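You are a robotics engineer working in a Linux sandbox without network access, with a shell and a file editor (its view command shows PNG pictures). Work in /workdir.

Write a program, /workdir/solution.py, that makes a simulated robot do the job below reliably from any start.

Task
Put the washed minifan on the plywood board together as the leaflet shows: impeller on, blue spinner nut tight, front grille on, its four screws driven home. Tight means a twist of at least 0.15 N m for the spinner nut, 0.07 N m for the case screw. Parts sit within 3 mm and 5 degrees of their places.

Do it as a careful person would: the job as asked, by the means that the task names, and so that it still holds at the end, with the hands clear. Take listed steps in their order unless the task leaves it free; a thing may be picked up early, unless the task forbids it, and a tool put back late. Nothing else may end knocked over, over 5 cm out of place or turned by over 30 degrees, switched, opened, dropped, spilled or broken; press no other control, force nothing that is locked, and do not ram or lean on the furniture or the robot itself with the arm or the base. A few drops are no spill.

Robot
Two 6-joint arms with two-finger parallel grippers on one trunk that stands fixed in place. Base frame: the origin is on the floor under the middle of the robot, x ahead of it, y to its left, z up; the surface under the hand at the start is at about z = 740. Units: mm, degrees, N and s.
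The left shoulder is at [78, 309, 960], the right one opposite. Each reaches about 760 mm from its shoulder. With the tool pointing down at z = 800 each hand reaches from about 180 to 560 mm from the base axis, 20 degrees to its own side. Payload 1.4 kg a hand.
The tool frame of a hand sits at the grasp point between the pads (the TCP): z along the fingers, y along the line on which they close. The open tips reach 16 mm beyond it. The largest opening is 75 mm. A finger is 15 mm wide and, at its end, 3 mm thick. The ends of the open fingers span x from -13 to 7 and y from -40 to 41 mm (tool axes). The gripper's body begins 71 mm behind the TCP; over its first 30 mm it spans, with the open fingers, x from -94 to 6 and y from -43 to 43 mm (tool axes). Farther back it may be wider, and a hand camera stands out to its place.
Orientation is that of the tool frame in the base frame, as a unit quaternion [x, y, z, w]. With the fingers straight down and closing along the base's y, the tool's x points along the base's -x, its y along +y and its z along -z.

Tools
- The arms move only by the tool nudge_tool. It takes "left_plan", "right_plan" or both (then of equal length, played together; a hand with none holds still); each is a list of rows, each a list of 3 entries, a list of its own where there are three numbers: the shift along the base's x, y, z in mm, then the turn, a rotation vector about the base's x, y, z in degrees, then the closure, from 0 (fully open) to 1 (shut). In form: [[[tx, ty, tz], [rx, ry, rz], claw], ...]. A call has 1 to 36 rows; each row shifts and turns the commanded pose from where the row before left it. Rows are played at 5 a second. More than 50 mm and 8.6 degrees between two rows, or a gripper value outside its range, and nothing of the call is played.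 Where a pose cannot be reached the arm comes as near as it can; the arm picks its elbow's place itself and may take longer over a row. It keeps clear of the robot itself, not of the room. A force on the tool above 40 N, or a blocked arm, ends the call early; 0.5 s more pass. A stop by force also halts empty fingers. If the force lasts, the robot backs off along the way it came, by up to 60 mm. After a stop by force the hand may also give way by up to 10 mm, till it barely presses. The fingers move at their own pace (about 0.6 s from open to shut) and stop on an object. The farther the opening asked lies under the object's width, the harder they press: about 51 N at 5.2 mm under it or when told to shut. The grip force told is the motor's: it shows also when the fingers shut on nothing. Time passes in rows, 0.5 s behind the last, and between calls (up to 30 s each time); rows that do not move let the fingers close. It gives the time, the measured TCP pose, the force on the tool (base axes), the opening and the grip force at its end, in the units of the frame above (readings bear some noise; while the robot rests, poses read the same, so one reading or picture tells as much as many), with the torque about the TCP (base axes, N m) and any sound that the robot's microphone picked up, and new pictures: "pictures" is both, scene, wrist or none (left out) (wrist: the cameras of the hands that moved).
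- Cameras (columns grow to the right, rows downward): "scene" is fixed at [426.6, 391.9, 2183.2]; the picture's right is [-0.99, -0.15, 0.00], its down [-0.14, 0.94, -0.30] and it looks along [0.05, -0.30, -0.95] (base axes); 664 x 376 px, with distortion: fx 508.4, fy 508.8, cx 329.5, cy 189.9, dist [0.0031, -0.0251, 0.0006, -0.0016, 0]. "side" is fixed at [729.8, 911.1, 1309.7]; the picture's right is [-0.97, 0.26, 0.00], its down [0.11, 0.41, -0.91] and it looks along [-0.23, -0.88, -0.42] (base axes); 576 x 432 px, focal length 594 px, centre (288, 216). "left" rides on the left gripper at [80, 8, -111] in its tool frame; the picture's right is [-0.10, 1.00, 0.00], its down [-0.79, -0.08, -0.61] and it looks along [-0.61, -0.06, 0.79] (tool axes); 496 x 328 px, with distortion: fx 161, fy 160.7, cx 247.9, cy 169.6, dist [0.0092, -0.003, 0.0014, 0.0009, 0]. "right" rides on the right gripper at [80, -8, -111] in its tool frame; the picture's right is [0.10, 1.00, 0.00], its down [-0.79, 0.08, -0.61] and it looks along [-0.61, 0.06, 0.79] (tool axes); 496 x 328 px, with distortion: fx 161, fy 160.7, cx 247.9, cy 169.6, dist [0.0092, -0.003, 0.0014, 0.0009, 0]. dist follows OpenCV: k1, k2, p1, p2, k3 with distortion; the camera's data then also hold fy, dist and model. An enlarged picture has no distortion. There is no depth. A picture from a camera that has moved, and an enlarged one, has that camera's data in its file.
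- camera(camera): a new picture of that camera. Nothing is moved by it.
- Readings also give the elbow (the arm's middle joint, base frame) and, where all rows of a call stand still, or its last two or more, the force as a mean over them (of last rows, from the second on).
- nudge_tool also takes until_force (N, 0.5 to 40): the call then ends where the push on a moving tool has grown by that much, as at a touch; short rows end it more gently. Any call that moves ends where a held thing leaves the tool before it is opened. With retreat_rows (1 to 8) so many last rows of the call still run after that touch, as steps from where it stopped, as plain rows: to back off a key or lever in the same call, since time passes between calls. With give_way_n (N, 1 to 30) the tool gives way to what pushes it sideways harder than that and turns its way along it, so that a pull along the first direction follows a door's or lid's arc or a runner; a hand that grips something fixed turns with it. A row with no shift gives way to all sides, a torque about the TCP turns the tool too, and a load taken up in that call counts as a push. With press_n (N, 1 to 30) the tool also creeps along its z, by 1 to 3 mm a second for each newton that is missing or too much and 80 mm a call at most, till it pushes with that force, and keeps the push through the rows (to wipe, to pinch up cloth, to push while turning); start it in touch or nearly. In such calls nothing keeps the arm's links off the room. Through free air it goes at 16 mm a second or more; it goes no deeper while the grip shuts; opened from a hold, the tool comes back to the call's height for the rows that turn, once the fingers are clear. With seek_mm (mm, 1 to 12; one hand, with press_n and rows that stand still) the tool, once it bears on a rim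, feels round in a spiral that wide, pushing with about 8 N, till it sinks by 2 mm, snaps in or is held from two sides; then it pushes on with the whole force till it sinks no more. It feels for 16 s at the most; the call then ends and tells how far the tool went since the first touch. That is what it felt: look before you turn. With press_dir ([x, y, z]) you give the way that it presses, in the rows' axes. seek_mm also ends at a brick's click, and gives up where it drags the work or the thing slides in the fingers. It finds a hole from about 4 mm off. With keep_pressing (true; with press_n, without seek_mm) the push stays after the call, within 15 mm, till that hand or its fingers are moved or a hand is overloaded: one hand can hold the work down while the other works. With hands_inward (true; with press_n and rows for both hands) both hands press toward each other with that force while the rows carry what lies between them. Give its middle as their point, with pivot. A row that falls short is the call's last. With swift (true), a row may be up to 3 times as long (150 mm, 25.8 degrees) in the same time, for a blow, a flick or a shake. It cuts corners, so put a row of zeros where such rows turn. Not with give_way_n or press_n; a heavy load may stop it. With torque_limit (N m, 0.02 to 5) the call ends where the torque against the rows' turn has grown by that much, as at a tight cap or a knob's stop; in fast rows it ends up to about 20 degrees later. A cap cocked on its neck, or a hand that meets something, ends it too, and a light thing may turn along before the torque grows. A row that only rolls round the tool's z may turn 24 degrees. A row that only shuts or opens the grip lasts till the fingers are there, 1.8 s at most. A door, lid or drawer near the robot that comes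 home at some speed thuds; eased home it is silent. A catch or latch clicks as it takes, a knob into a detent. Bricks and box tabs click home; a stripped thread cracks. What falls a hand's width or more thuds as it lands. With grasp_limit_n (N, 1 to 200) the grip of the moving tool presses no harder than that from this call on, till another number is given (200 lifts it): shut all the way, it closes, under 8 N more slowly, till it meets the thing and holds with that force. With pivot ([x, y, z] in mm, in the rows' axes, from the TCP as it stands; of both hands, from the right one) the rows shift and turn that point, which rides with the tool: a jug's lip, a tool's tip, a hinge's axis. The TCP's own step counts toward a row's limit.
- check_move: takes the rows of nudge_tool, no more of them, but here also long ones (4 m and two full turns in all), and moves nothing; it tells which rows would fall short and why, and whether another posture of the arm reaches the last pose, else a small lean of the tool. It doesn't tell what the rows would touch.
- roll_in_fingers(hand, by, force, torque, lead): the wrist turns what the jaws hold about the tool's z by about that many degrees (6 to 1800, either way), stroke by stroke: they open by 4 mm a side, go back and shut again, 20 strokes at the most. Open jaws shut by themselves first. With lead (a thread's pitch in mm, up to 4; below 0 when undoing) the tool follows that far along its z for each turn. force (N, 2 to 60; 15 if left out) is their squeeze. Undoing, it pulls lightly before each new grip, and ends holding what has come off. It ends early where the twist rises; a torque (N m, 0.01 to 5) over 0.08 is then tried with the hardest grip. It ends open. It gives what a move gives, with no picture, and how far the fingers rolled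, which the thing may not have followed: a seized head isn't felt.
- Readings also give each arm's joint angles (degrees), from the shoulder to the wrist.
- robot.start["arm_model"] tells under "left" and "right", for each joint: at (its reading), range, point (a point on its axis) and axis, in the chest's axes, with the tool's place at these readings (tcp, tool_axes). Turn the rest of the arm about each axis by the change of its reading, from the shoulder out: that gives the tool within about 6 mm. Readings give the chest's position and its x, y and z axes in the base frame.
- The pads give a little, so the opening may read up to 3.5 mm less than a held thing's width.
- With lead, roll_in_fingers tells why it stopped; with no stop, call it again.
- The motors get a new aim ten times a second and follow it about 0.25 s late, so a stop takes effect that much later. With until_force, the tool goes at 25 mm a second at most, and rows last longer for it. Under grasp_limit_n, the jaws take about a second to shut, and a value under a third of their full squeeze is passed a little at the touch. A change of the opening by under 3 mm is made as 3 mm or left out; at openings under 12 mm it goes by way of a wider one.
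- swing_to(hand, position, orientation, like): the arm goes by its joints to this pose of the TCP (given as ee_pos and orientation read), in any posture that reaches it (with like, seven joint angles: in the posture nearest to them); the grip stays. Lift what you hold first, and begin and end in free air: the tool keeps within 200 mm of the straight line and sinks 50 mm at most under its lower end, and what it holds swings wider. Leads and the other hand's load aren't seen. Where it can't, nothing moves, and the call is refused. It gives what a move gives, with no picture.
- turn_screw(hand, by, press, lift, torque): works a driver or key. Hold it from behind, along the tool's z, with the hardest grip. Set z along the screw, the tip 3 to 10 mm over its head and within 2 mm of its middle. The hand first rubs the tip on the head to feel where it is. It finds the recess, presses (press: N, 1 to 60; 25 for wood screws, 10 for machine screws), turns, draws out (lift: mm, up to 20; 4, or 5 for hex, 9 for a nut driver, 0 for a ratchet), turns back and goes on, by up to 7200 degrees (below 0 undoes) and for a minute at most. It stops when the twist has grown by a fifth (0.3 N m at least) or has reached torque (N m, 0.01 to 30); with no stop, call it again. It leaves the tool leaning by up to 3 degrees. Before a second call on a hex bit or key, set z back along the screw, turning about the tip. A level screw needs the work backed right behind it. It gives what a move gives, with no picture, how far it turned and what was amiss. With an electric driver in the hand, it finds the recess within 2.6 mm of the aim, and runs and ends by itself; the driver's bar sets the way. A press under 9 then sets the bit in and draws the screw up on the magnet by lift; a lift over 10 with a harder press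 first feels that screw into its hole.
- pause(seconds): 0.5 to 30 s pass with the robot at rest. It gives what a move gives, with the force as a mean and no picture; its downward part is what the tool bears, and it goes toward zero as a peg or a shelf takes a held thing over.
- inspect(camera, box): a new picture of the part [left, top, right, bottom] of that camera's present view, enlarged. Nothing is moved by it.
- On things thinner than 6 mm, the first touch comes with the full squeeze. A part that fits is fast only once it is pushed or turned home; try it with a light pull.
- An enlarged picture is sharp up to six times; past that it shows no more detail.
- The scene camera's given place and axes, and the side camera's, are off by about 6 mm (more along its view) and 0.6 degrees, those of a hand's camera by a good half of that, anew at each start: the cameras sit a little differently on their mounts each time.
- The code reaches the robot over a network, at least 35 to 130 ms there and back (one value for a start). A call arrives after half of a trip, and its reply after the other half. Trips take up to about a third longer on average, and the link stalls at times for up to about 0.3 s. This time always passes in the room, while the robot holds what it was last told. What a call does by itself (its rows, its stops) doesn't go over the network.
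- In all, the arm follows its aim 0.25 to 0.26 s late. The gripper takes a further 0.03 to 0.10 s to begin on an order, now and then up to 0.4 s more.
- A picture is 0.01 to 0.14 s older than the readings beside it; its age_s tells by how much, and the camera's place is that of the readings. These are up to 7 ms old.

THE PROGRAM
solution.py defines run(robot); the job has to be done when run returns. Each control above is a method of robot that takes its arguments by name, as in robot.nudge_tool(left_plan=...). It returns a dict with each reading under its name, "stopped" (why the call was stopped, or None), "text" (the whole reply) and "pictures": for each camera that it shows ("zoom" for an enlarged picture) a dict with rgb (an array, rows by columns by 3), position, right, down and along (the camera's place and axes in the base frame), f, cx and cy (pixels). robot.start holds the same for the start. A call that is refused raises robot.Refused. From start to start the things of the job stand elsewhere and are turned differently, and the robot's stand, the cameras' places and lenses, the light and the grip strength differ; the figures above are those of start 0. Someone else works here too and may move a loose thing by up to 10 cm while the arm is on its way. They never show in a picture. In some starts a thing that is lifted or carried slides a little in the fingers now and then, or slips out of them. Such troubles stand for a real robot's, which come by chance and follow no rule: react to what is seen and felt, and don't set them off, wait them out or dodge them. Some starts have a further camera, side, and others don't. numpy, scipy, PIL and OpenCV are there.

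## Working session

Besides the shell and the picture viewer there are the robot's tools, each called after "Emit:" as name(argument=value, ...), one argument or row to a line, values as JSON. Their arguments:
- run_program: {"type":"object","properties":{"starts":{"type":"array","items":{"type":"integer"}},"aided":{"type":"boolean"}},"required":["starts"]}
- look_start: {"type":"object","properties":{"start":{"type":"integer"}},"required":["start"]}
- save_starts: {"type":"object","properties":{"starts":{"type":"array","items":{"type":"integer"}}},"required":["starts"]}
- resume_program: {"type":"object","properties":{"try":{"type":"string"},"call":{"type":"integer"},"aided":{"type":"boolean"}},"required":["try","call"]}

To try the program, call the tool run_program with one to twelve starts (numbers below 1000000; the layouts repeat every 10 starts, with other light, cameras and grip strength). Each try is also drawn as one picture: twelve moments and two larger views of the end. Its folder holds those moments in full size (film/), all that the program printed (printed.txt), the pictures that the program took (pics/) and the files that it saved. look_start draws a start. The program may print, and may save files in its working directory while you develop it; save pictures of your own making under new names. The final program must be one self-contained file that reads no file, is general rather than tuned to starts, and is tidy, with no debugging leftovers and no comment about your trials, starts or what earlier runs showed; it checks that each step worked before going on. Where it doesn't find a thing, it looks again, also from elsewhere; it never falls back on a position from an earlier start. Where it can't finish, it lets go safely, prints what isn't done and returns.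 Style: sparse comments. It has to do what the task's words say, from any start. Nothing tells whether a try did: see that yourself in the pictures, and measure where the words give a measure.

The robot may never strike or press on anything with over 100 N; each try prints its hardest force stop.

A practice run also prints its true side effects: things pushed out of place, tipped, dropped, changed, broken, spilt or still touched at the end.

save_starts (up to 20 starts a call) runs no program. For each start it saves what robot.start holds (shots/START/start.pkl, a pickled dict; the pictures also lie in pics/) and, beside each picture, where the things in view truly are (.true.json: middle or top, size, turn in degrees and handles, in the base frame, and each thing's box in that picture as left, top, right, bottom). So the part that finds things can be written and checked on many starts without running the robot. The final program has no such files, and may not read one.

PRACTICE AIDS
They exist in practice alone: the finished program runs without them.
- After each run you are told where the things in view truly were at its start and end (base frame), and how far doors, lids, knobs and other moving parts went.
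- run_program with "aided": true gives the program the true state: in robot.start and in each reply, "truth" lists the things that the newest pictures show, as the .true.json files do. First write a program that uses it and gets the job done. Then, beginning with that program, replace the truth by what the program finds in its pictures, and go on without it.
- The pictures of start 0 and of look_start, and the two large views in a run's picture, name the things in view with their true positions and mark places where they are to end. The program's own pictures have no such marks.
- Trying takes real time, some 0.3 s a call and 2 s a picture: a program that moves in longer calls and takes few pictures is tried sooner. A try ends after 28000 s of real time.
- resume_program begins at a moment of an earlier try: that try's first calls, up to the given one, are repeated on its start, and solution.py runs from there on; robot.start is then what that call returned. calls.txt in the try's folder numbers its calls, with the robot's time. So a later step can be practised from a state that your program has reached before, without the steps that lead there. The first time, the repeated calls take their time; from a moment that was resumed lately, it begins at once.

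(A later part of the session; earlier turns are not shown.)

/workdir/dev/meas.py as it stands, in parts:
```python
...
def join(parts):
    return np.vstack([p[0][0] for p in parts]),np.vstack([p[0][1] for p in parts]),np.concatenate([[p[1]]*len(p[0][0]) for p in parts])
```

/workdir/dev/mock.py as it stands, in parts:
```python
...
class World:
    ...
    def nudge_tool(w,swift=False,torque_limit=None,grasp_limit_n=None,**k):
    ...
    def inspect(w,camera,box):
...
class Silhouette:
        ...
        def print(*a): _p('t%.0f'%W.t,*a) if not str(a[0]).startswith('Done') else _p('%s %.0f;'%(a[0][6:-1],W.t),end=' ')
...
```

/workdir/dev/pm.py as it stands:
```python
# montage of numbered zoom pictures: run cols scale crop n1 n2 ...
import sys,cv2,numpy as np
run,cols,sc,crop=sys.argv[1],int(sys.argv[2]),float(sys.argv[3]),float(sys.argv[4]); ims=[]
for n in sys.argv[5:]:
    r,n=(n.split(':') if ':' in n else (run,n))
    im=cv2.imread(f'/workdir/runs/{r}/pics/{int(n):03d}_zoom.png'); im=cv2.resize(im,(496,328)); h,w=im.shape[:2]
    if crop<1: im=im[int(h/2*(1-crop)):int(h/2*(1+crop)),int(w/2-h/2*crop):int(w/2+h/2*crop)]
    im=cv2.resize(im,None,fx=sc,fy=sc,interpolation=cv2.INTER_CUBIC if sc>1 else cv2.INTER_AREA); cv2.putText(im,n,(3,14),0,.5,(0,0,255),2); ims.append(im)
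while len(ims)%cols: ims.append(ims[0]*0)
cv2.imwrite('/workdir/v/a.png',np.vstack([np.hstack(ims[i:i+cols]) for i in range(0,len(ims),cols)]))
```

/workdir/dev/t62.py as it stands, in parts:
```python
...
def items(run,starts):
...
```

View /workdir/v/a.png

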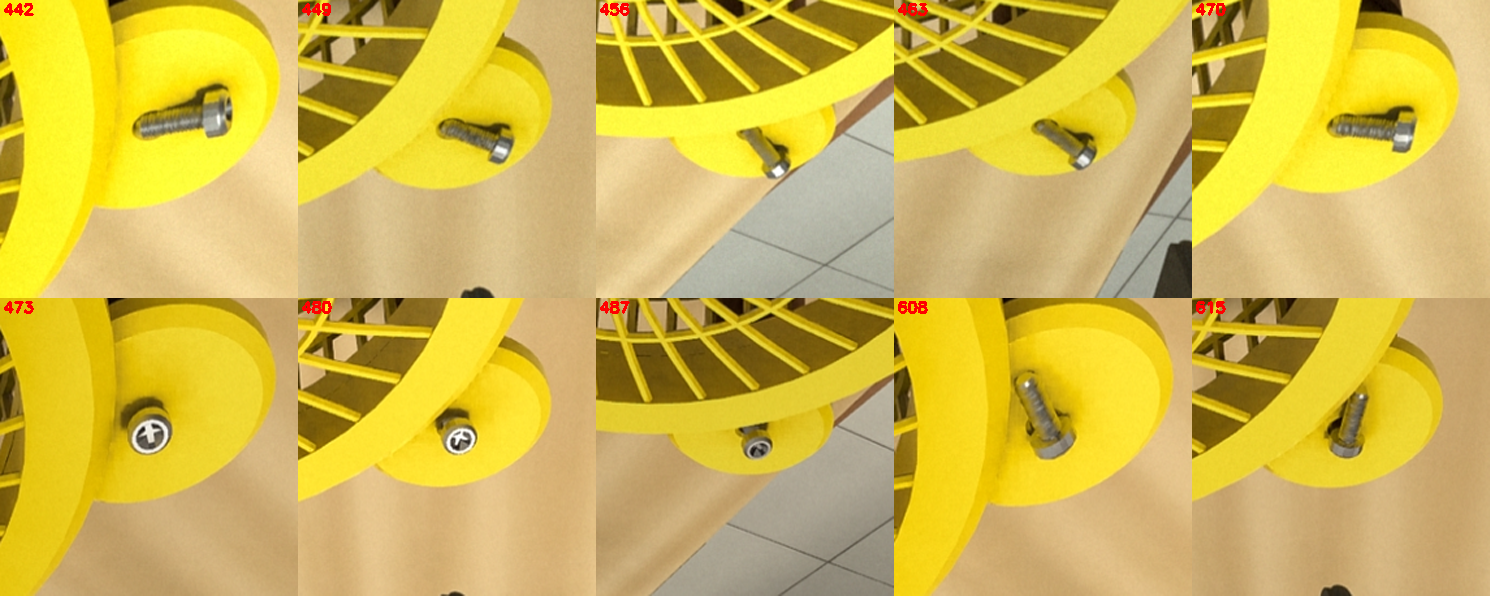

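View /workdir/runs/042_start103/film.png

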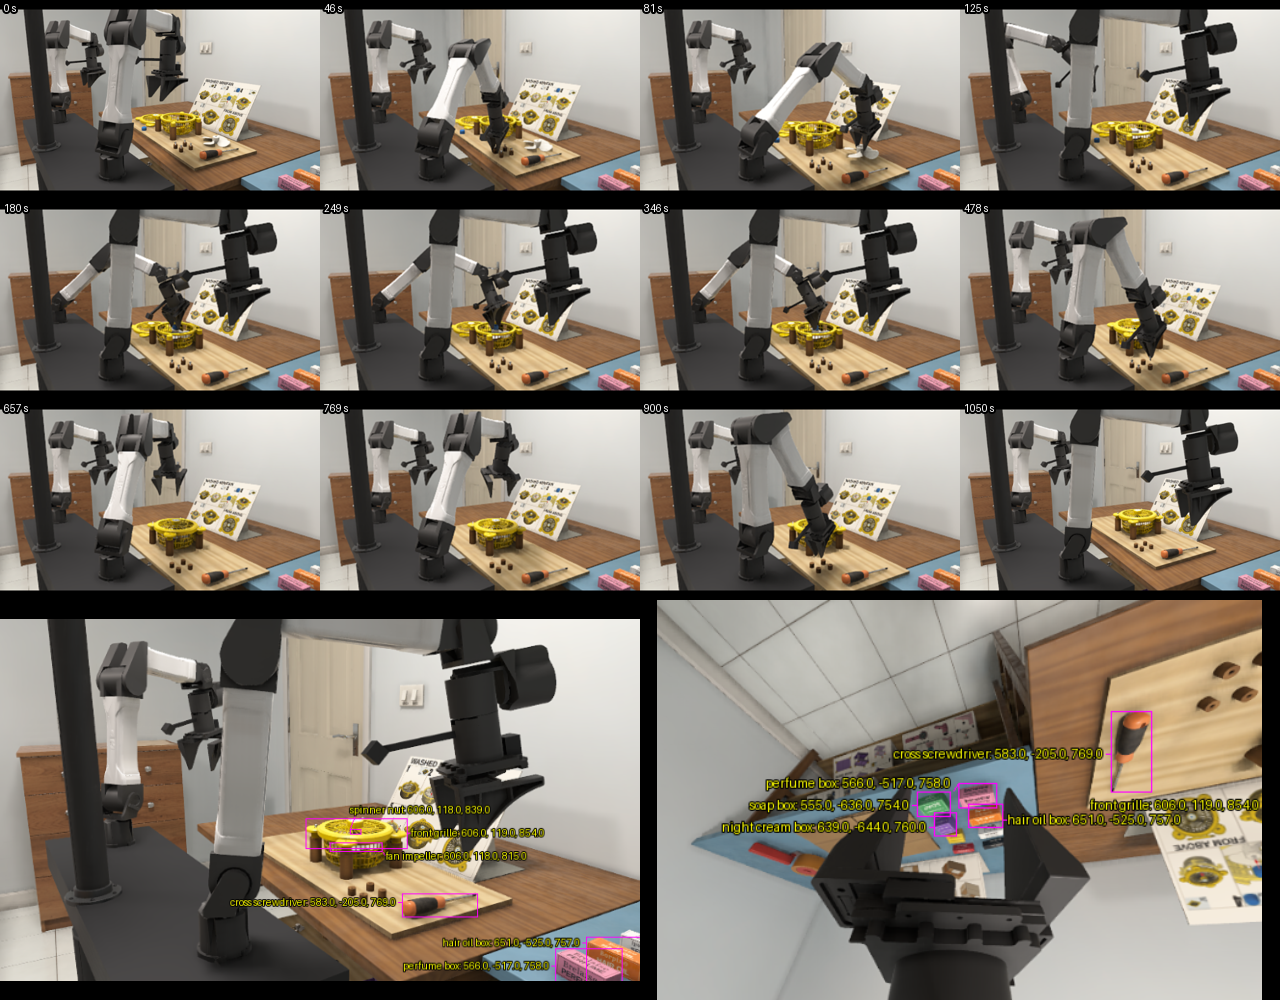

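```bash
cd /workdir && python3 dev/pm.py 042_start103 3 1.1 1 544 552 559 566 470 520 457 482 494
```

```text
(no output)
```

View /workdir/v/a.png

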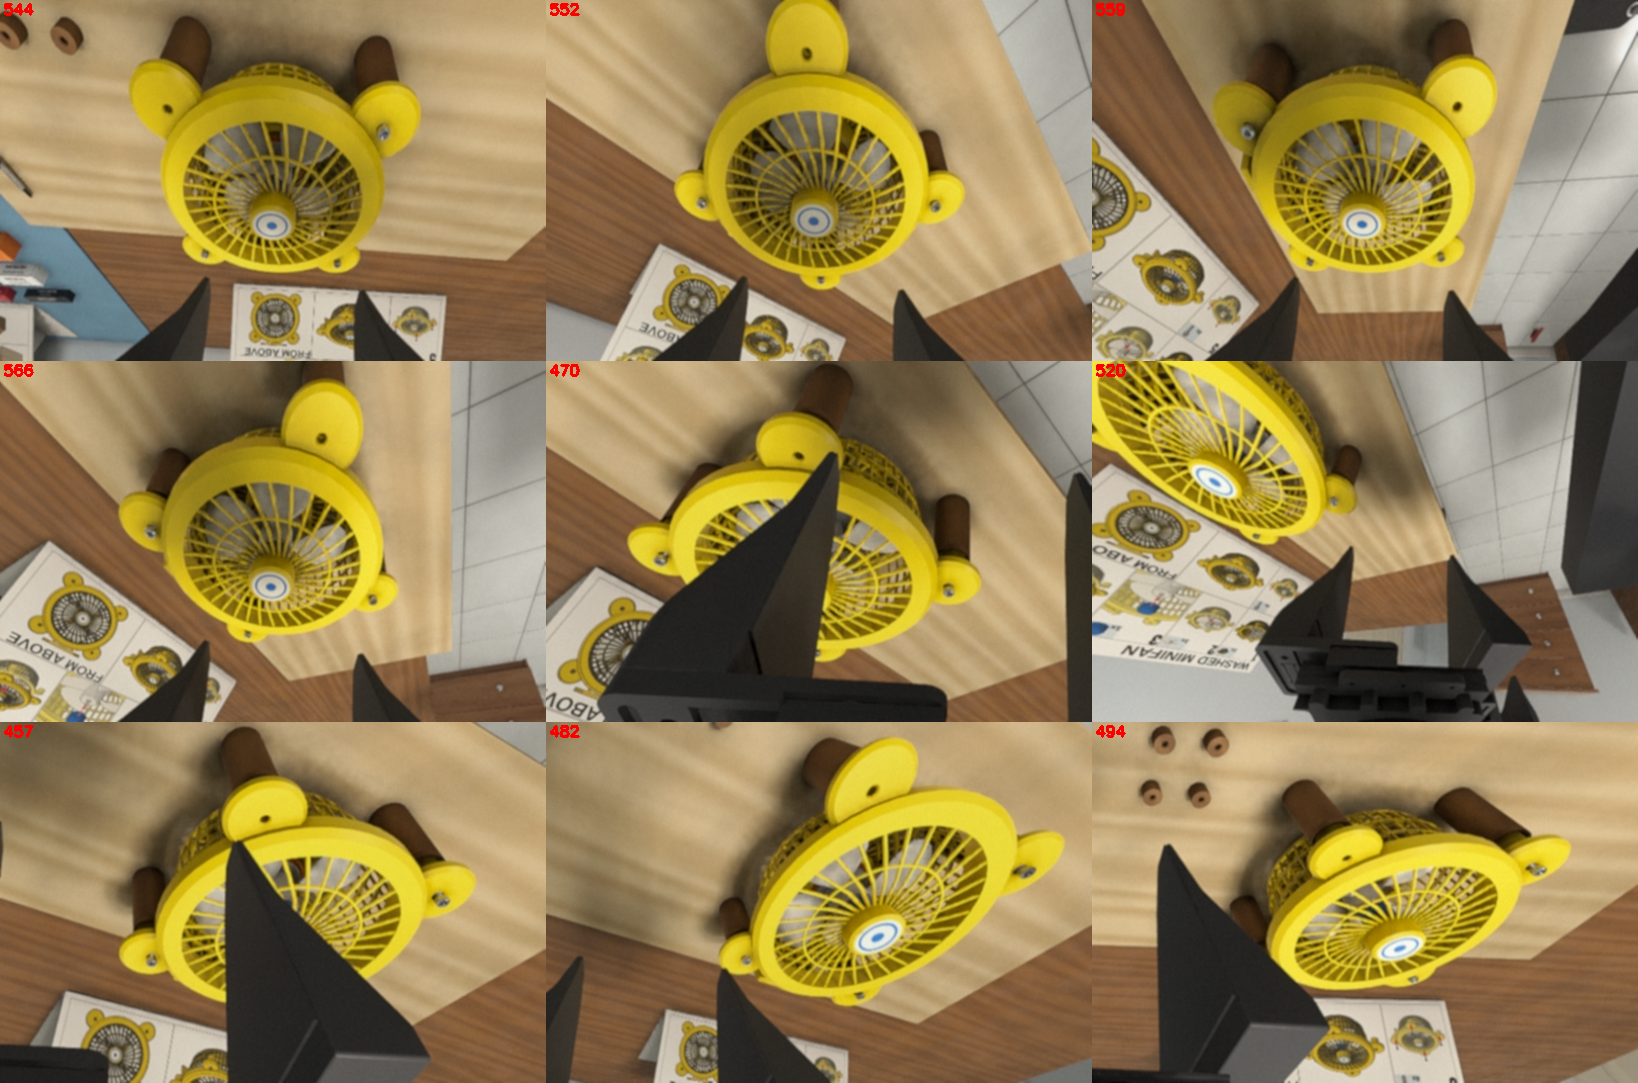

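```bash
cd /workdir && python3 dev/pm.py 042_start103 5 0.72 1 458 459 460 461 462 463 464 465 466 467 471 472 473 474 475 476 477 478 479 483 484 485 486 487 489 490 495 496 497 499 500 502 503 504 509
```

```text
(no output)
```

View /workdir/v/a.png

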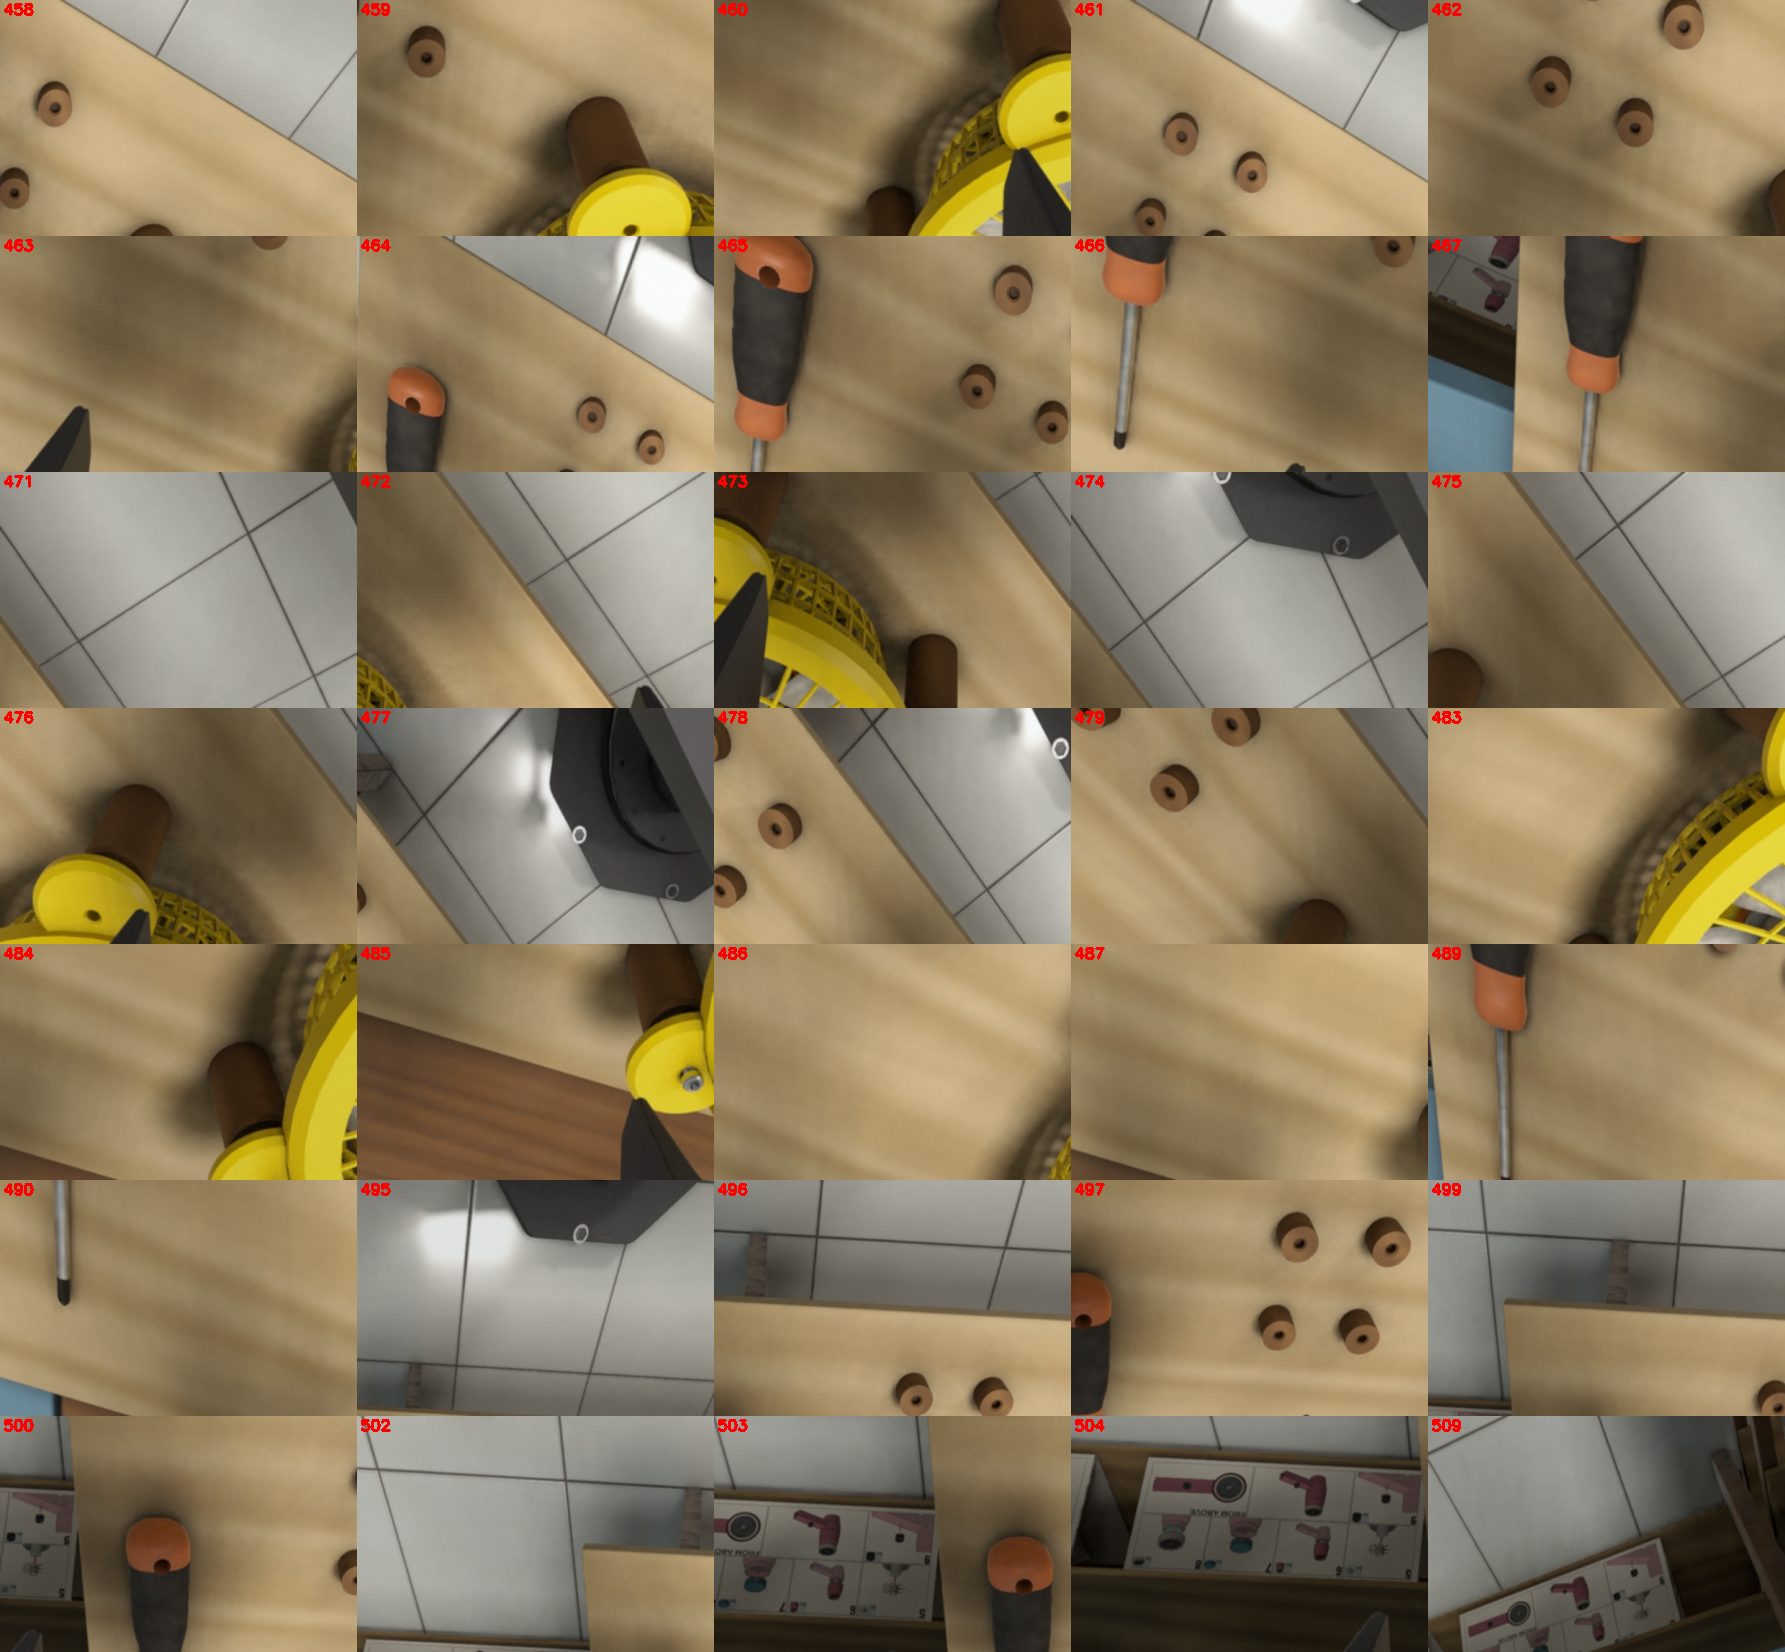

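```bash
cd /workdir && python3 - <<'EOF'
import glob,os,collections
R=collections.defaultdict(list)
for d in sorted(glob.glob('runs/0*')):
    f=d+'/calls.txt'
    if os.path.exists(f):
        L=open(f).read().split('\n')[:-1]
        if L:
            try: R[d[5:8]].append((os.path.getmtime(f),float(L[-1].split()[1]),len(L),sum('inspect' in l for l in L)))
            except Exception: pass
last=None
for k,v in R.items():
    t=max(x[0] for x in v)
    print(k,len(v),'dt %.0f min'%((t-last)/60 if last else 0),'spread %.0f'%((t-min(x[0] for x in v))/60),'max sim %.0f'%max(x[1] for x in v),'pics',max(x[3] for x in v),end=' | '); last=t
EOF
for s in 100 101 103 104; do echo; grep -n "" runs/042_start$s/calls.txt | awk '$2>400 && $2<600 {if (last) printf "%s%.1f ", substr($4,1,1), $2-last; last=$2}' | cut -c1-900; done
```

```text
002 2 dt 0 min spread 0 max sim 1 pics 22 | 003 1 dt 0 min spread 0 max sim 26 pics 5 | 004 1 dt 0 min spread 0 max sim 47 pics 7 | 005 1 dt 0 min spread 0 max sim 15 pics 1 | 006 1 dt 0 min spread 0 max sim 55 pics 17 | 007 4 dt 0 min spread 0 max sim 57 pics 30 | 008 6 dt 0 min spread 0 max sim 55 pics 7 | 009 4 dt 0 min spread 0 max sim 81 pics 14 | 010 1 dt 0 min spread 0 max sim 63 pics 0 | 011 2 dt 0 min spread 0 max sim 130 pics 0 | 012 1 dt 0 min spread 0 max sim 8 pics 2 | 013 1 dt 0 min spread 0 max sim 9 pics 2 | 014 4 dt 0 min spread 0 max sim 139 pics 21 | 015 2 dt 0 min spread 0 max sim 6 pics 1 | 016 2 dt 0 min spread 0 max sim 103 pics 40 | 017 4 dt 0 min spread 0 max sim 154 pics 23 | 018 1 dt 0 min spread 0 max sim 250 pics 34 | 019 1 dt 0 min spread 0 max sim 387 pics 39 | 020 6 dt 0 min spread 0 max sim 156 pics 28 | 021 1 dt 0 min spread 0 max sim 263 pics 40 | 022 1 dt 0 min spread 0 max sim 212 pics 28 | 023 1 dt 0 min spread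 0 max sim 261 pics 46 | 024 1 dt 0 min spread 0 max sim 333 pics 67 | 025 10 dt 0 min spread 0 max sim 566 pics 72 | 026 1 dt 0 min spread 0 max sim 585 pics 78 | 027 1 dt 0 min spread 0 max sim 601 pics 90 | 028 1 dt 0 min spread 0 max sim 752 pics 136 | 029 1 dt 0 min spread 0 max sim 1021 pics 80 | 030 1 dt 0 min spread 0 max sim 1151 pics 276 | 031 1 dt 0 min spread 0 max sim 914 pics 132 | 032 6 dt 0 min spread 0 max sim 41 pics 0 | 033 12 dt 0 min spread 0 max sim 1362 pics 289 | 034 12 dt 0 min spread 0 max sim 1050 pics 265 | 035 1 dt 0 min spread 0 max sim 9 pics 0 | 036 1 dt 0 min spread 0 max sim 9 pics 0 | 037 12 dt 0 min spread 0 max sim 874 pics 214 | 038 12 dt 0 min spread 0 max sim 2620 pics 496 | 039 12 dt 0 min spread 0 max sim 2458 pics 459 | 040 12 dt 0 min spread 0 max sim 1164 pics 250 | 041 10 dt 0 min spread 0 max sim 1227 pics 443 | 042 12 dt 0 min spread 0 max sim 2395 pics 468 | 
c0.1 n2.6 i0.1 n5.9 c0.2 n4.2 i0.1 c0.6 n4.8 i0.1 n1.4 n1.3 n1.0 n1.2 n0.8 n0.9 i0.1 n1.1 n1.8 c0.1 n6.8 n1.4 i0.1 c0.4 n4.6 i0.1 i0.3 i0.3 n1.6 i0.1 i0.2 n3.2 n0.8 n1.0 n1.8 n4.6 c0.2 n4.4 i0.1 n1.1 n1.4 n1.0 n1.0 n0.8 n0.8 i0.1 n1.1 n1.6 c0.2 n6.3 n1.4 i0.1 c0.3 n3.7 i0.0 i0.3 i0.3 n1.6 i0.1 i0.3 n1.7 i0.2 i0.3 n2.7 n3.8 n0.8 n1.4 n1.9 n3.6 c0.1 n4.7 i0.1 n1.3 n1.4 n1.0 n1.0 n0.9 n0.8 i0.0 n1.1 n1.6 c0.2 n4.3 n1.4 i0.1 c0.3 n5.2 i0.1 i0.4 i0.2 n1.6 i0.2 i0.3 n2.8 n0.8 n1.0 n2.0 n5.3 c0.1 n4.3 i0.1 n1.3 n1.4 n1.0 n1.0 n0.8 i0.1 n0.9 i0.1 n1.0 n1.7 c0.1 n3.7 n1.4 i0.1 c0.3 n4.3 i0.1 i0.3 i0.3 n1.5 i0.1 i0.3 n1.6 i0.1 i0.2 n1.6 i0.1 i0.2 n2.6 n0.9 n1.0 n2.0 n4.2 c0.2 n2.8 i0.1 i0.5 i0.2 i0.1 i0.2 c0.2 n2.9 i0.1 i0.5 i0.2 i0.2 i0.1 c0.3 n2.8 i0.1 i0.5 i0.2 i0.1 i0.2 c0.2 n2.9 i0.1 c0.1 

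c0.2 n4.3 i0.1 c0.7 n5.5 i0.1 n1.3 n1.5 n1.0 n1.0 n0.9 n0.8 n0.9 n0.8 i0.2 n1.1 n1.8 c0.3 n6.5 n1.5 i0.2 c0.3 n4.7 i0.1 i0.3 i0.3 n1.6 i0.2 i0.3 n1.7 i0.1 i0.3 n1.6 i0.1 i0.3 n1.7 i0.1 i0.3 n3.0 n0.9 n1.0 n2.3 n4.7 c0.1 n4.7 i0.1 n1.2 n1.4 n1.1 n1.0 n0.9 i0.1 n0.9 n0.9 n0.9 n1.0 n0.9 i0.1 n1.1 n1.6 c0.2 n6.2 n1.4 i0.2 c0.3 n3.5 i0.1 i0.3 i0.4 n1.6 i0.1 i0.3 n1.6 i0.2 i0.3 n1.6 i0.1 c0.4 n1.5 i0.1 i0.3 i0.4 n1.6 i0.1 i0.4 n2.6 n0.8 n1.1 n2.0 n3.5 c0.2 n4.2 i0.2 n1.3 n1.4 n1.1 n1.0 n0.9 i0.1 n1.0 n0.8 i0.2 n1.1 n1.8 c0.2 n4.5 n1.5 i0.1 c0.4 n5.2 i0.1 i0.4 i0.2 n1.8 i0.1 i0.2 n1.7 i0.1 i0.3 n1.6 i0.1 i0.3 n1.6 i0.2 i0.2 n2.6 n0.9 n1.0 n1.9 n5.1 c0.2 n4.2 i0.1 n1.3 n1.5 n1.0 n1.1 n0.8 n0.9 i0.1 n1.1 n1.9 c0.2 n3.7 n1.4 i0.1 c0.4 n4.3 i0.1 i0.4 i0.4 n1.6 i0.1 i0.3 n1.6 i0.2 i0.3 n2.8 n0.8 n1.4 n2.0 n4.3 c0.2 

n2.5 n3.4 n0.8 n1.0 n2.2 c0.2 n2.2 i0.1 n5.5 c0.2 n4.8 i0.1 c0.6 n5.5 i0.1 n1.3 n1.4 n1.0 n1.0 i0.2 n1.0 n1.8 c0.2 n6.4 n1.4 i0.1 c0.3 n3.7 i0.1 i0.3 i0.3 n1.6 i0.1 i0.3 n2.8 n0.8 n1.3 n2.0 n3.7 c0.1 n4.9 i0.1 n1.3 n1.4 n1.0 n1.0 n0.8 n0.9 i0.1 n1.1 n1.8 c0.1 n4.9 n1.5 i0.0 c0.4 n4.9 i0.1 i0.3 i0.3 n1.5 i0.1 i0.3 n2.8 n0.8 n1.3 n2.0 n4.9 c0.1 n3.9 i0.1 n1.3 n1.4 n1.0 n1.0 n0.8 i0.1 n1.1 n1.6 c0.2 n4.7 n1.4 i0.1 c0.4 n3.0 i0.1 i0.3 i0.2 n1.8 i0.1 i0.3 n1.6 i0.1 i0.3 n2.5 n0.9 n1.0 n2.0 n3.0 c0.2 n4.2 i0.1 n1.3 n1.4 n1.0 n1.1 n0.8 n0.8 i0.1 n1.1 n1.8 c0.1 n2.4 n1.4 n0.8 n1.0 n1.9 c0.1 n2.4 i0.1 c0.2 n2.9 i0.1 c0.2 n3.0 i0.1 c0.2 n2.9 i0.1 c0.2 n3.0 i0.1 c0.2 n2.9 i0.1 c0.2 n3.0 i0.2 c0.2 n2.8 i0.1 c0.2 n2.5 i0.1 i0.3 i0.8 i0.8 i0.8 i0.8 i0.8 i0.1 i0.8 i0.8 i0.9 c0.1 n2.5 i0.1 i0.3 i0.1 

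c0.1 n4.7 i0.1 c0.6 n5.2 i0.2 n1.1 n1.4 n1.0 n1.0 n0.9 i0.1 n1.1 n1.6 c0.2 n6.7 n1.4 i0.1 c0.5 n4.5 i0.1 i0.3 i0.3 n1.6 i0.1 i0.3 n2.7 n4.1 n1.4 i0.1 i0.3 n1.5 i0.2 i0.2 n1.6 i0.1 c0.3 n1.5 i0.0 i0.4 i0.3 n1.5 i0.1 i0.3 n2.6 n4.1 n0.8 n1.0 n2.1 n4.5 c0.1 n4.5 i0.1 n1.1 n1.4 n1.0 n1.1 n0.8 i0.1 n1.1 n1.6 c0.2 n6.1 n1.4 i0.1 c0.4 n3.0 i0.1 i0.3 i0.3 n1.6 i0.1 i0.3 n2.6 n0.8 n1.4 n1.9 n3.0 c0.2 n4.2 i0.1 n1.1 n1.4 n1.1 n1.0 n0.8 i0.1 n1.1 n1.6 c0.2 n4.5 n1.4 i0.1 c0.4 n4.8 i0.1 i0.3 i0.3 n1.6 i0.1 i0.2 n1.6 i0.1 i0.3 n2.7 n0.8 n1.1 n1.8 n4.9 c0.1 n4.2 i0.1 n1.2 n1.4 n1.0 n1.0 n0.8 i0.1 n1.1 n1.7 c0.1 n3.7 n1.4 i0.1 c0.4 n4.1 i0.1 i0.3 i0.3 n1.6 i0.1 i0.2 n1.6 i0.1 i0.3 n1.6 i0.1 i0.3 n2.8 n0.8 n1.0 n2.1 n3.8 c0.2 n2.8 i0.1 i0.6 i0.1 i0.2 i0.2 c0.2 n2.9 i0.1 i0.6 i0.2 i0.2 i0.2 c0.2 n2.8 i0.1 i0.6 i0.2 i0.1 i0.2 c0.2 
```

```bash
cd /workdir && cat > dev/t105.py <<'EOF'
import glob,sys,re
for f in sorted(glob.glob('/workdir/runs/%s_*/log.txt'%sys.argv[1])):
    L=open(f).read().split('\n')
    for i,l in enumerate(L):
        if l.startswith('>> set_in') and sys.argv[2] in l:
            j=next(k for k in range(i,len(L)) if L[k].startswith('>> stand_screw'))
            rel=[x for x in L[i:j] if ' release ' in x]; last=[x for x in L[i-6:i] if x.startswith('#')][-1]
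            g=lambda x,k:[float(v) for v in re.findall(r'\[([^\]]*)\]',x)[k].split()]
            p0=g(last,0); s=lambda v:'(%s)'%' '.join('%.1f'%a for a in v)
            t=re.findall(r'array\(\[([^\]]*)\]\), \S+, ([\d.]+)',l)
            print(f.split('/')[-2][9:],'feel' if 'feel' in last else 'dirc',s(g(l,1)),'F',s(g(l,2)),'T',[(a.replace(' ',''),b) for a,b in t],'rel',*[s([a-b for a,b in zip(g(x,0),p0)]) for x in rel],'gap',*[x.split('gap ')[1].split()[0] for x in rel[:2]],re.findall(r', (\d+)\.0\], \S+, ([\d.]+)',L[j]))
EOF
for r in 037 038 039; do python3 dev/t105.py $r "[-76.1 -76.1]"; done
```

```text
20 feel (0.9 -1.7 -0.4) F (-3.8 -2.3 -0.9) T [('-0.21,-8.68,5.', '0')] rel (-0.2 -0.9 0.4) (-0.7 -0.9 -0.6) (-2.5 -0.2 45.8) gap 7.8 13.8 [('846', '0')]
20 dirc (-0.6 -0.8 -0.0) F (3.1 1.9 6.7) T [('1.2,-8.66,5.', '0')] rel (0.0 0.1 0.0) (-0.3 -0.3 -1.5) (0.2 -1.3 42.2) gap 7.8 13.8 [('846', '0')]
21 dirc (190.4 -42.4 15.6) F (0.4 0.5 0.0) T [] rel (-0.6 0.7 -1.8) (-1.1 0.0 -2.3) (-3.5 -0.4 40.8) gap 0.0 20.0 []
21 dirc (-0.5 0.1 -0.6) F (1.9 0.0 3.7) T [('-1.14,-8.23,5.', '0')] rel (-0.1 0.3 0.0) (-1.0 -0.3 -0.0) (-1.4 0.1 41.8) gap 7.5 13.5 [('846', '0')]
22 dirc (0.8 0.2 -0.7) F (0.7 1.5 2.8) T [('0.99,-8.19,5.', '0')] rel (-0.3 -0.1 -0.3) (-0.2 -0.2 0.5) (-2.1 0.5 42.7) gap 7.8 13.6 [('846', '0')]
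23 dirc (0.5 -0.5 -0.5) F (0.2 0.8 5.9) T [('0.21,-8.84,5.', '0')] rel (-0.8 -0.8 -0.4) (-1.0 -1.1 -0.7) (-1.2 -2.2 41.7) gap 7.7 13.6 [('846', '0')]
24 dirc (-0.6 1.4 -1.5) F (-1.6 -0.7 -1.2) T [('-0.24,-7.6,5.', '0')] rel (0.3 0.9 0.1) (-1.2 0.8 0.4) (-2.4 1.5 45.5) gap 7.8 13.8 [('846', '0')]
25 feel (-0.2 0.3 0.3) F (2.6 2.2 1.3) T [('0.96,-9.01,5.', '0')] rel (0.3 -0.1 -0.3) (-1.0 0.3 0.3) (-2.0 0.3 46.0) gap 7.6 13.7 [('846', '0')]
26 dirc (218.2 29.6 31.5) F (-0.7 -0.1 -0.1) T [] rel (-2.0 0.1 -1.2) (-2.4 0.6 -1.0) (-3.7 1.5 44.3) gap 0.0 20.1 []
26 dirc (-0.5 -0.1 -0.5) F (0.5 0.1 2.7) T [('-0.95,-7.06,5.', '0')] rel (0.0 0.0 0.0) (-0.9 -0.2 -0.6) (-2.1 -1.1 42.1) gap 7.7 13.8 [('846', '0')]
27 dirc (249.5 -52.9 -39.0) F (0.4 0.4 0.5) T [] rel (-0.2 -0.5 -1.4) (-1.7 -0.9 -1.4) (-4.0 -1.3 41.9) gap 0.0 19.9 []
27 dirc (0.2 -0.3 -0.4) F (-0.5 0.0 5.6) T [('0.33,-9.13,5.', '0')] rel (0.0 0.0 0.0) (-0.4 -0.3 -0.4) (-0.3 -2.3 41.9) gap 7.8 13.7 [('846', '0')]
28 dirc (-0.3 0.1 -0.8) F (1.4 1.6 4.0) T [('0.15,-8.43,5.', '0')] rel (0.0 0.0 0.0) (-0.5 -0.6 1.2) (-0.7 -1.2 45.6) gap 7.7 13.8 [('846', '0')]
28 dirc (0.4 -0.6 -0.7) F (-1.5 -1.4 0.8) T [('0.15,-8.43,5.', '0')] rel (-0.0 -0.4 0.1) (-0.4 0.0 0.8) (-0.3 -0.5 45.0) gap 7.4 13.4 [('846', '0')]
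29 dirc (1.0 0.7 -0.6) F (-2.4 -1.6 1.7) T [('-0.25,-8.01,5.', '0')] rel (0.6 0.3 -0.1) (-0.3 0.1 0.3) (-1.3 0.7 43.5) gap 7.7 13.8 [('846', '0')]
30 dirc (0.9 -0.5 -0.7) F (-1.8 -0.9 2.0) T [('0.51,-9.38,5.', '0')] rel (0.0 -0.3 0.2) (-0.9 -0.9 0.0) (-1.2 -0.8 45.3) gap 7.6 13.7 [('846', '0')]
30 dirc (-0.6 0.3 -0.4) F (1.3 0.3 5.7) T [('-0.27,-7.34,5.', '0')] rel (-0.1 0.2 -0.2) (-0.6 -0.1 -0.0) (-2.4 0.7 44.1) gap 7.6 13.7 [('846', '0')]
33 dirc (0.9 0.6 -0.7) F (-1.6 -1.3 2.8) T [('0.13,-7.84,5.', '0')] rel (0.5 0.4 0.1) (-0.4 -0.0 -0.4) (-1.0 0.1 41.5) gap 7.7 13.6 [('846', '0')]
24 dirc (1.2 0.1 -0.9) F (2.9 2.5 4.6) T [('-0.39,-9.,5.', '0')] rel (0.1 -0.3 0.1) (-0.7 -0.5 0.3) (-1.7 -0.1 45.8) gap 7.8 13.8 [('846', '0')]
40 dirc (0.7 -0.8 -0.3) F (2.4 1.9 7.0) T [('-0.97,-8.05,5.', '0')] rel (-0.0 0.1 0.1) (-1.9 0.1 0.5) (-0.5 0.1 43.0) gap 7.6 13.8 [('846', '0')]
41 dirc (0.1 -0.2 -0.6) F (-0.4 -0.7 4.0) T [('-0.35,-8.85,5.', '0')] rel (0.0 0.0 0.0) (-1.2 -0.5 0.2) (-2.0 -1.4 42.6) gap 7.7 13.8 [('846', '0')]
42 dirc (-0.4 0.5 -0.5) F (0.5 -0.4 5.2) T [('-0.32,-7.86,5.', '0')] rel (-0.2 -0.1 -0.0) (-0.8 -0.5 -0.2) (-2.6 -0.3 43.3) gap 7.7 13.7 [('846', '0')]
43 feel (0.1 -0.3 -0.6) F (-1.3 -0.9 1.3) T [('0.21,-8.84,5.', '0')] rel (0.0 0.0 0.0) (-1.1 -0.7 -0.3) (-1.1 -1.0 43.5) gap 7.6 13.6 [('846', '0')]
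44 dirc (-0.4 -0.3 -0.3) F (2.2 2.0 4.3) T [('0.46,-9.56,5.', '0')] rel (-0.1 0.1 -0.0) (-0.5 -0.2 -0.3) (-0.5 -0.4 46.0) gap 7.8 13.7 [('846', '0')]
45 dirc (-0.2 0.3 -0.3) F (0.8 1.8 4.4) T [('0.28,-8.28,5.', '0')] rel (0.1 -0.1 0.2) (-1.1 -0.9 0.3) (-2.5 -1.5 45.3) gap 7.7 13.7 [('846', '0')]
46 dirc (-0.1 0.6 -1.1) F (-0.1 -0.3 0.7) T [('0.51,-8.39,6.', '2')] rel (0.0 0.0 0.0) (-0.4 0.1 0.2) (-0.8 0.6 44.3) gap 7.7 13.7 [('846', '0')]
47 dirc (1.7 0.3 -0.3) F (0.9 -0.2 5.7) T [('-0.17,-7.59,5.', '0')] rel (0.7 0.8 -0.2) (-0.8 0.1 -0.2) (-0.6 -0.5 43.8) gap 7.6 13.6 [('846', '0')]
48 feel (-0.0 -1.1 0.0) F (-2.3 -0.3 1.8) T [('-0.45,-8.96,5.', '0')] rel (-0.2 -0.4 0.8) (-1.7 -0.5 0.3) (-1.7 0.2 44.9) gap 7.7 13.8 [('846', '0')]
49 dirc (-1.0 -0.9 -0.4) F (-3.2 -2.6 2.0) T [('0.04,-8.56,5.', '0')] rel (-0.3 -0.4 0.1) (-0.9 -1.0 -1.0) (-3.4 -0.8 42.3) gap 7.7 13.8 [('846', '0')]
51 dirc (0.7 -1.6 -1.2) F (-6.0 -2.7 2.1) T [('0.28,-8.28,5.', '0')] rel (-0.1 -0.4 0.4) (-0.2 -0.6 0.3) (-0.2 -0.7 42.9) gap 7.6 13.7 [('846', '0')]
13 dirc (0.7 -0.2 -0.7) F (0.2 -0.3 8.0) T [('0.61,-9.26,3.', '1')] rel (-0.1 -0.2 -0.0) (-1.0 0.2 0.3) (-1.2 0.3 42.4) gap 7.6 13.8 [('844', '0')]
2 dirc (0.5 0.3 -0.4) F (0.5 0.9 6.5) T [('0.83,-9.18,5.', '0')] rel (0.3 0.2 0.0) (-0.2 0.1 0.5) (0.1 0.9 44.2) gap 7.7 13.8 [('846', '0')]
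22 dirc (0.3 -0.5 -0.4) F (1.0 0.6 7.5) T [('1.24,-8.41,5.', '0')] rel (-0.1 -0.1 0.2) (-0.4 0.2 0.5) (-0.0 -1.0 43.0) gap 7.8 13.6 [('846', '0')]
41 dirc (0.5 0.1 -0.7) F (-3.1 -1.4 1.3) T [('1.07,-8.87,5.', '0')] rel (0.1 0.2 0.0) (-1.3 -0.2 0.1) (-1.6 0.1 40.8) gap 7.7 13.8 [('846', '0')]
45 dirc (-0.2 0.1 -0.3) F (0.5 1.7 0.7) T [('0.44,-8.05,7.', '1')] rel (0.0 0.3 0.3) (-0.2 0.1 0.2) (-0.5 0.0 46.8) gap 7.7 13.7 [('846', '0')]
51 dirc (0.5 -0.2 -1.3) F (-1.2 -1.9 3.4) T [('-0.4,-7.55,5.', '0')] rel (0.1 0.1 0.2) (-1.1 -0.8 0.0) (-1.2 -0.6 41.2) gap 7.6 13.7 [('846', '0')]
60 feel (0.5 -0.0 0.1) F (0.9 0.8 4.4) T [('0.44,-9.46,5.', '0')] rel (-0.1 -1.1 0.5) (-0.4 -1.3 0.6) (-0.9 -3.6 47.6) gap 7.8 13.8 [('846', '0')]
64 dirc (1.2 -1.8 -1.1) F (-1.5 -1.5 1.1) T [('-0.39,-9.,5.', '0')] rel (-0.0 -0.3 0.5) (0.4 -1.0 -0.1) (1.2 -1.0 44.2) gap 7.8 13.6 [('846', '0')]
66 dirc (1.3 0.2 -0.5) F (-2.8 -2.1 2.6) T [('0.3,-7.73,5.', '0')] rel (0.4 0.5 0.0) (-0.3 -0.3 -1.0) (-0.7 0.2 42.7) gap 7.7 13.8 [('846', '0')]
67 dirc (1.0 0.5 -0.2) F (1.7 1.0 3.1) T [('0.04,-8.56,5.', '0')] rel (-0.2 -0.2 0.0) (-0.2 -0.4 0.2) (-0.8 -0.5 44.6) gap 7.6 13.7 [('846', '0')]
68 dirc (-0.2 -0.3 -0.7) F (-0.4 -1.0 4.1) T [('0.15,-8.43,5.', '0')] rel (-0.6 -0.5 -0.0) (-1.6 0.3 0.6) (-2.1 -0.2 45.4) gap 7.6 13.7 [('846', '0')]
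69 dirc (0.9 1.2 -0.4) F (-1.0 -0.9 -0.4) T [('-0.44,-7.03,5.', '0')] rel (-0.2 0.5 0.9) (-0.5 0.5 0.5) (-2.2 0.5 44.7) gap 7.8 13.6 [('846', '0')]
```

```bash
cd /workdir && cat > dev/probe1.py <<'EOF'
import numpy as np, cv2
np.set_printoptions(precision=1, suppress=True, linewidth=200)
def run(robot):
    def look(tag, o):
        print(tag, o['right_ee_pos'], 'F', o['right_ft_force'], 'gap', o['right_finger_gap'], o.get('stopped'))
        p = robot.inspect(camera='right', box=[215, 150, 298, 205])
        cv2.imwrite('z_%s.png' % tag, p['pictures']['zoom']['rgb'][..., ::-1])
        print('   ', [(t['centre'], t['tilt']) for t in p.get('truth', []) if t['name'] in ('case screw', 'front grille')])
    look('a', robot.start)
    c = 1 - 13.5 / 75
    look('b', robot.nudge_tool(right_plan=[[[0, 0, 0], [0, 0, 0], c]]))
    look('c', robot.nudge_tool(right_plan=[[[0, 0, 7.5], [0, 0, 0], c]]))
    look('d', robot.nudge_tool(right_plan=[[[0, 0, 7.5], [0, 0, 0], c]]))
EOF
cp dev/probe1.py solution.py
```

```text
(no output)
```

Emit:
resume_program(
  try="042_start111",
  call=314,
  aided=true,
)

```text
start 111: the program ran to its end; ended at 466 s after 7 calls; force stops 0; side effects: none; picture: runs/043_start111/film.png
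truly, at the start (base frame, mm): fan impeller middle [491.0, -222.0, 769.0], turned -138.0 degrees; front grille middle [784.0, 140.0, 773.0], turned -138.0 degrees; spinner nut middle [580.0, 155.0, 763.0], turned 47.0 degrees; case screw middle [384.0, -49.0, 773.0], turned -138.0 degrees; case screw middle [384.0, -117.0, 773.0], turned -138.0 degrees; case screw middle [350.0, -79.0, 773.0], turned -138.0 degrees; cross screwdriver middle [355.0, -242.0, 769.0], turned -48.0 degrees; motor cage middle [603.0, -33.0, 797.0], turned -138.0 degrees; fan board middle [598.0, -26.0, 780.0], turned -138.0 degrees
truly, at the end (base frame, mm): fan impeller middle [506.0, -64.0, 815.0], turned -112.0 degrees; front grille middle [507.0, -64.0, 854.0], turned -134.0 degrees; spinner nut middle [506.0, -64.0, 839.0], turned 66.0 degrees; case screw middle [613.0, -61.0, 846.0], turned -140.0 degrees; case screw middle [504.0, 44.0, 846.0], turned -131.0 degrees; case screw middle [300.0, -173.0, 773.0], turned -133.0 degrees; case screw middle [264.0, -139.0, 773.0], turned -133.0 degrees; motor cage middle [512.0, -70.0, 797.0], turned -134.0 degrees; fan board middle [506.0, -64.0, 780.0], turned -133.0 degrees; fan leaflet middle [801.0, -238.0, 873.0], turned -140.0 degrees; cross screwdriver middle [283.0, -301.0, 769.0], turned -43.0 degrees
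a [504.1, 32.6, 859.3] F [-3.7, -1.8, 0.8] gap 7.8 None
    [([506.0, -64.0, 854.0], 0), ([503.0, 44.0, 846.0], 0), ([300.0, -173.0, 773.0], 0), ([264.0, -139.0, 773.0], 0)]
b [505.6, 33.9, 859.5] F [-1.8, -0.7, -0.8] gap 13.7 None
    [([507.0, -64.0, 854.0], 0), ([504.0, 44.0, 846.0], 0), ([300.0, -173.0, 773.0], 0), ([264.0, -139.0, 773.0], 0)]
c [504.5, 34.1, 864.8] F [-3.4, -2.3, -0.9] gap 13.7 None
    [([507.0, -64.0, 854.0], 0), ([504.0, 44.0, 846.0], 0), ([300.0, -173.0, 773.0], 0), ([264.0, -139.0, 773.0], 0)]
d [504.5, 33.8, 870.9] F [1.1, -0.2, -1.0] gap 13.7 None
    [([507.0, -64.0, 854.0], 0), ([504.0, 44.0, 846.0], 0), ([300.0, -173.0, 773.0], 0), ([264.0, -139.0, 773.0], 0)]
```

```bash
cd /workdir; cat src/*.py > solution.py; ls runs | tail -2
```

```text
042_start111
043_start111
```

```bash
cd /workdir && python3 - <<'EOF'
import cv2,numpy as np
ims=[cv2.imread('runs/043_start111/z_%s.png'%t) for t in 'abcd']
ims=[cv2.resize(i,None,fx=1.6,fy=1.6,interpolation=cv2.INTER_CUBIC) for i in ims]
cv2.imwrite('v/a.png',(np.vstack([np.hstack(ims[:2]),np.hstack(ims[2:])])/255.)**.65*255)
EOF
```

```text
[ WARN:0@0.082] global loadsave.cpp:1063 imwrite_ Unsupported depth image for selected encoder is fallbacked to CV_8U.
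```

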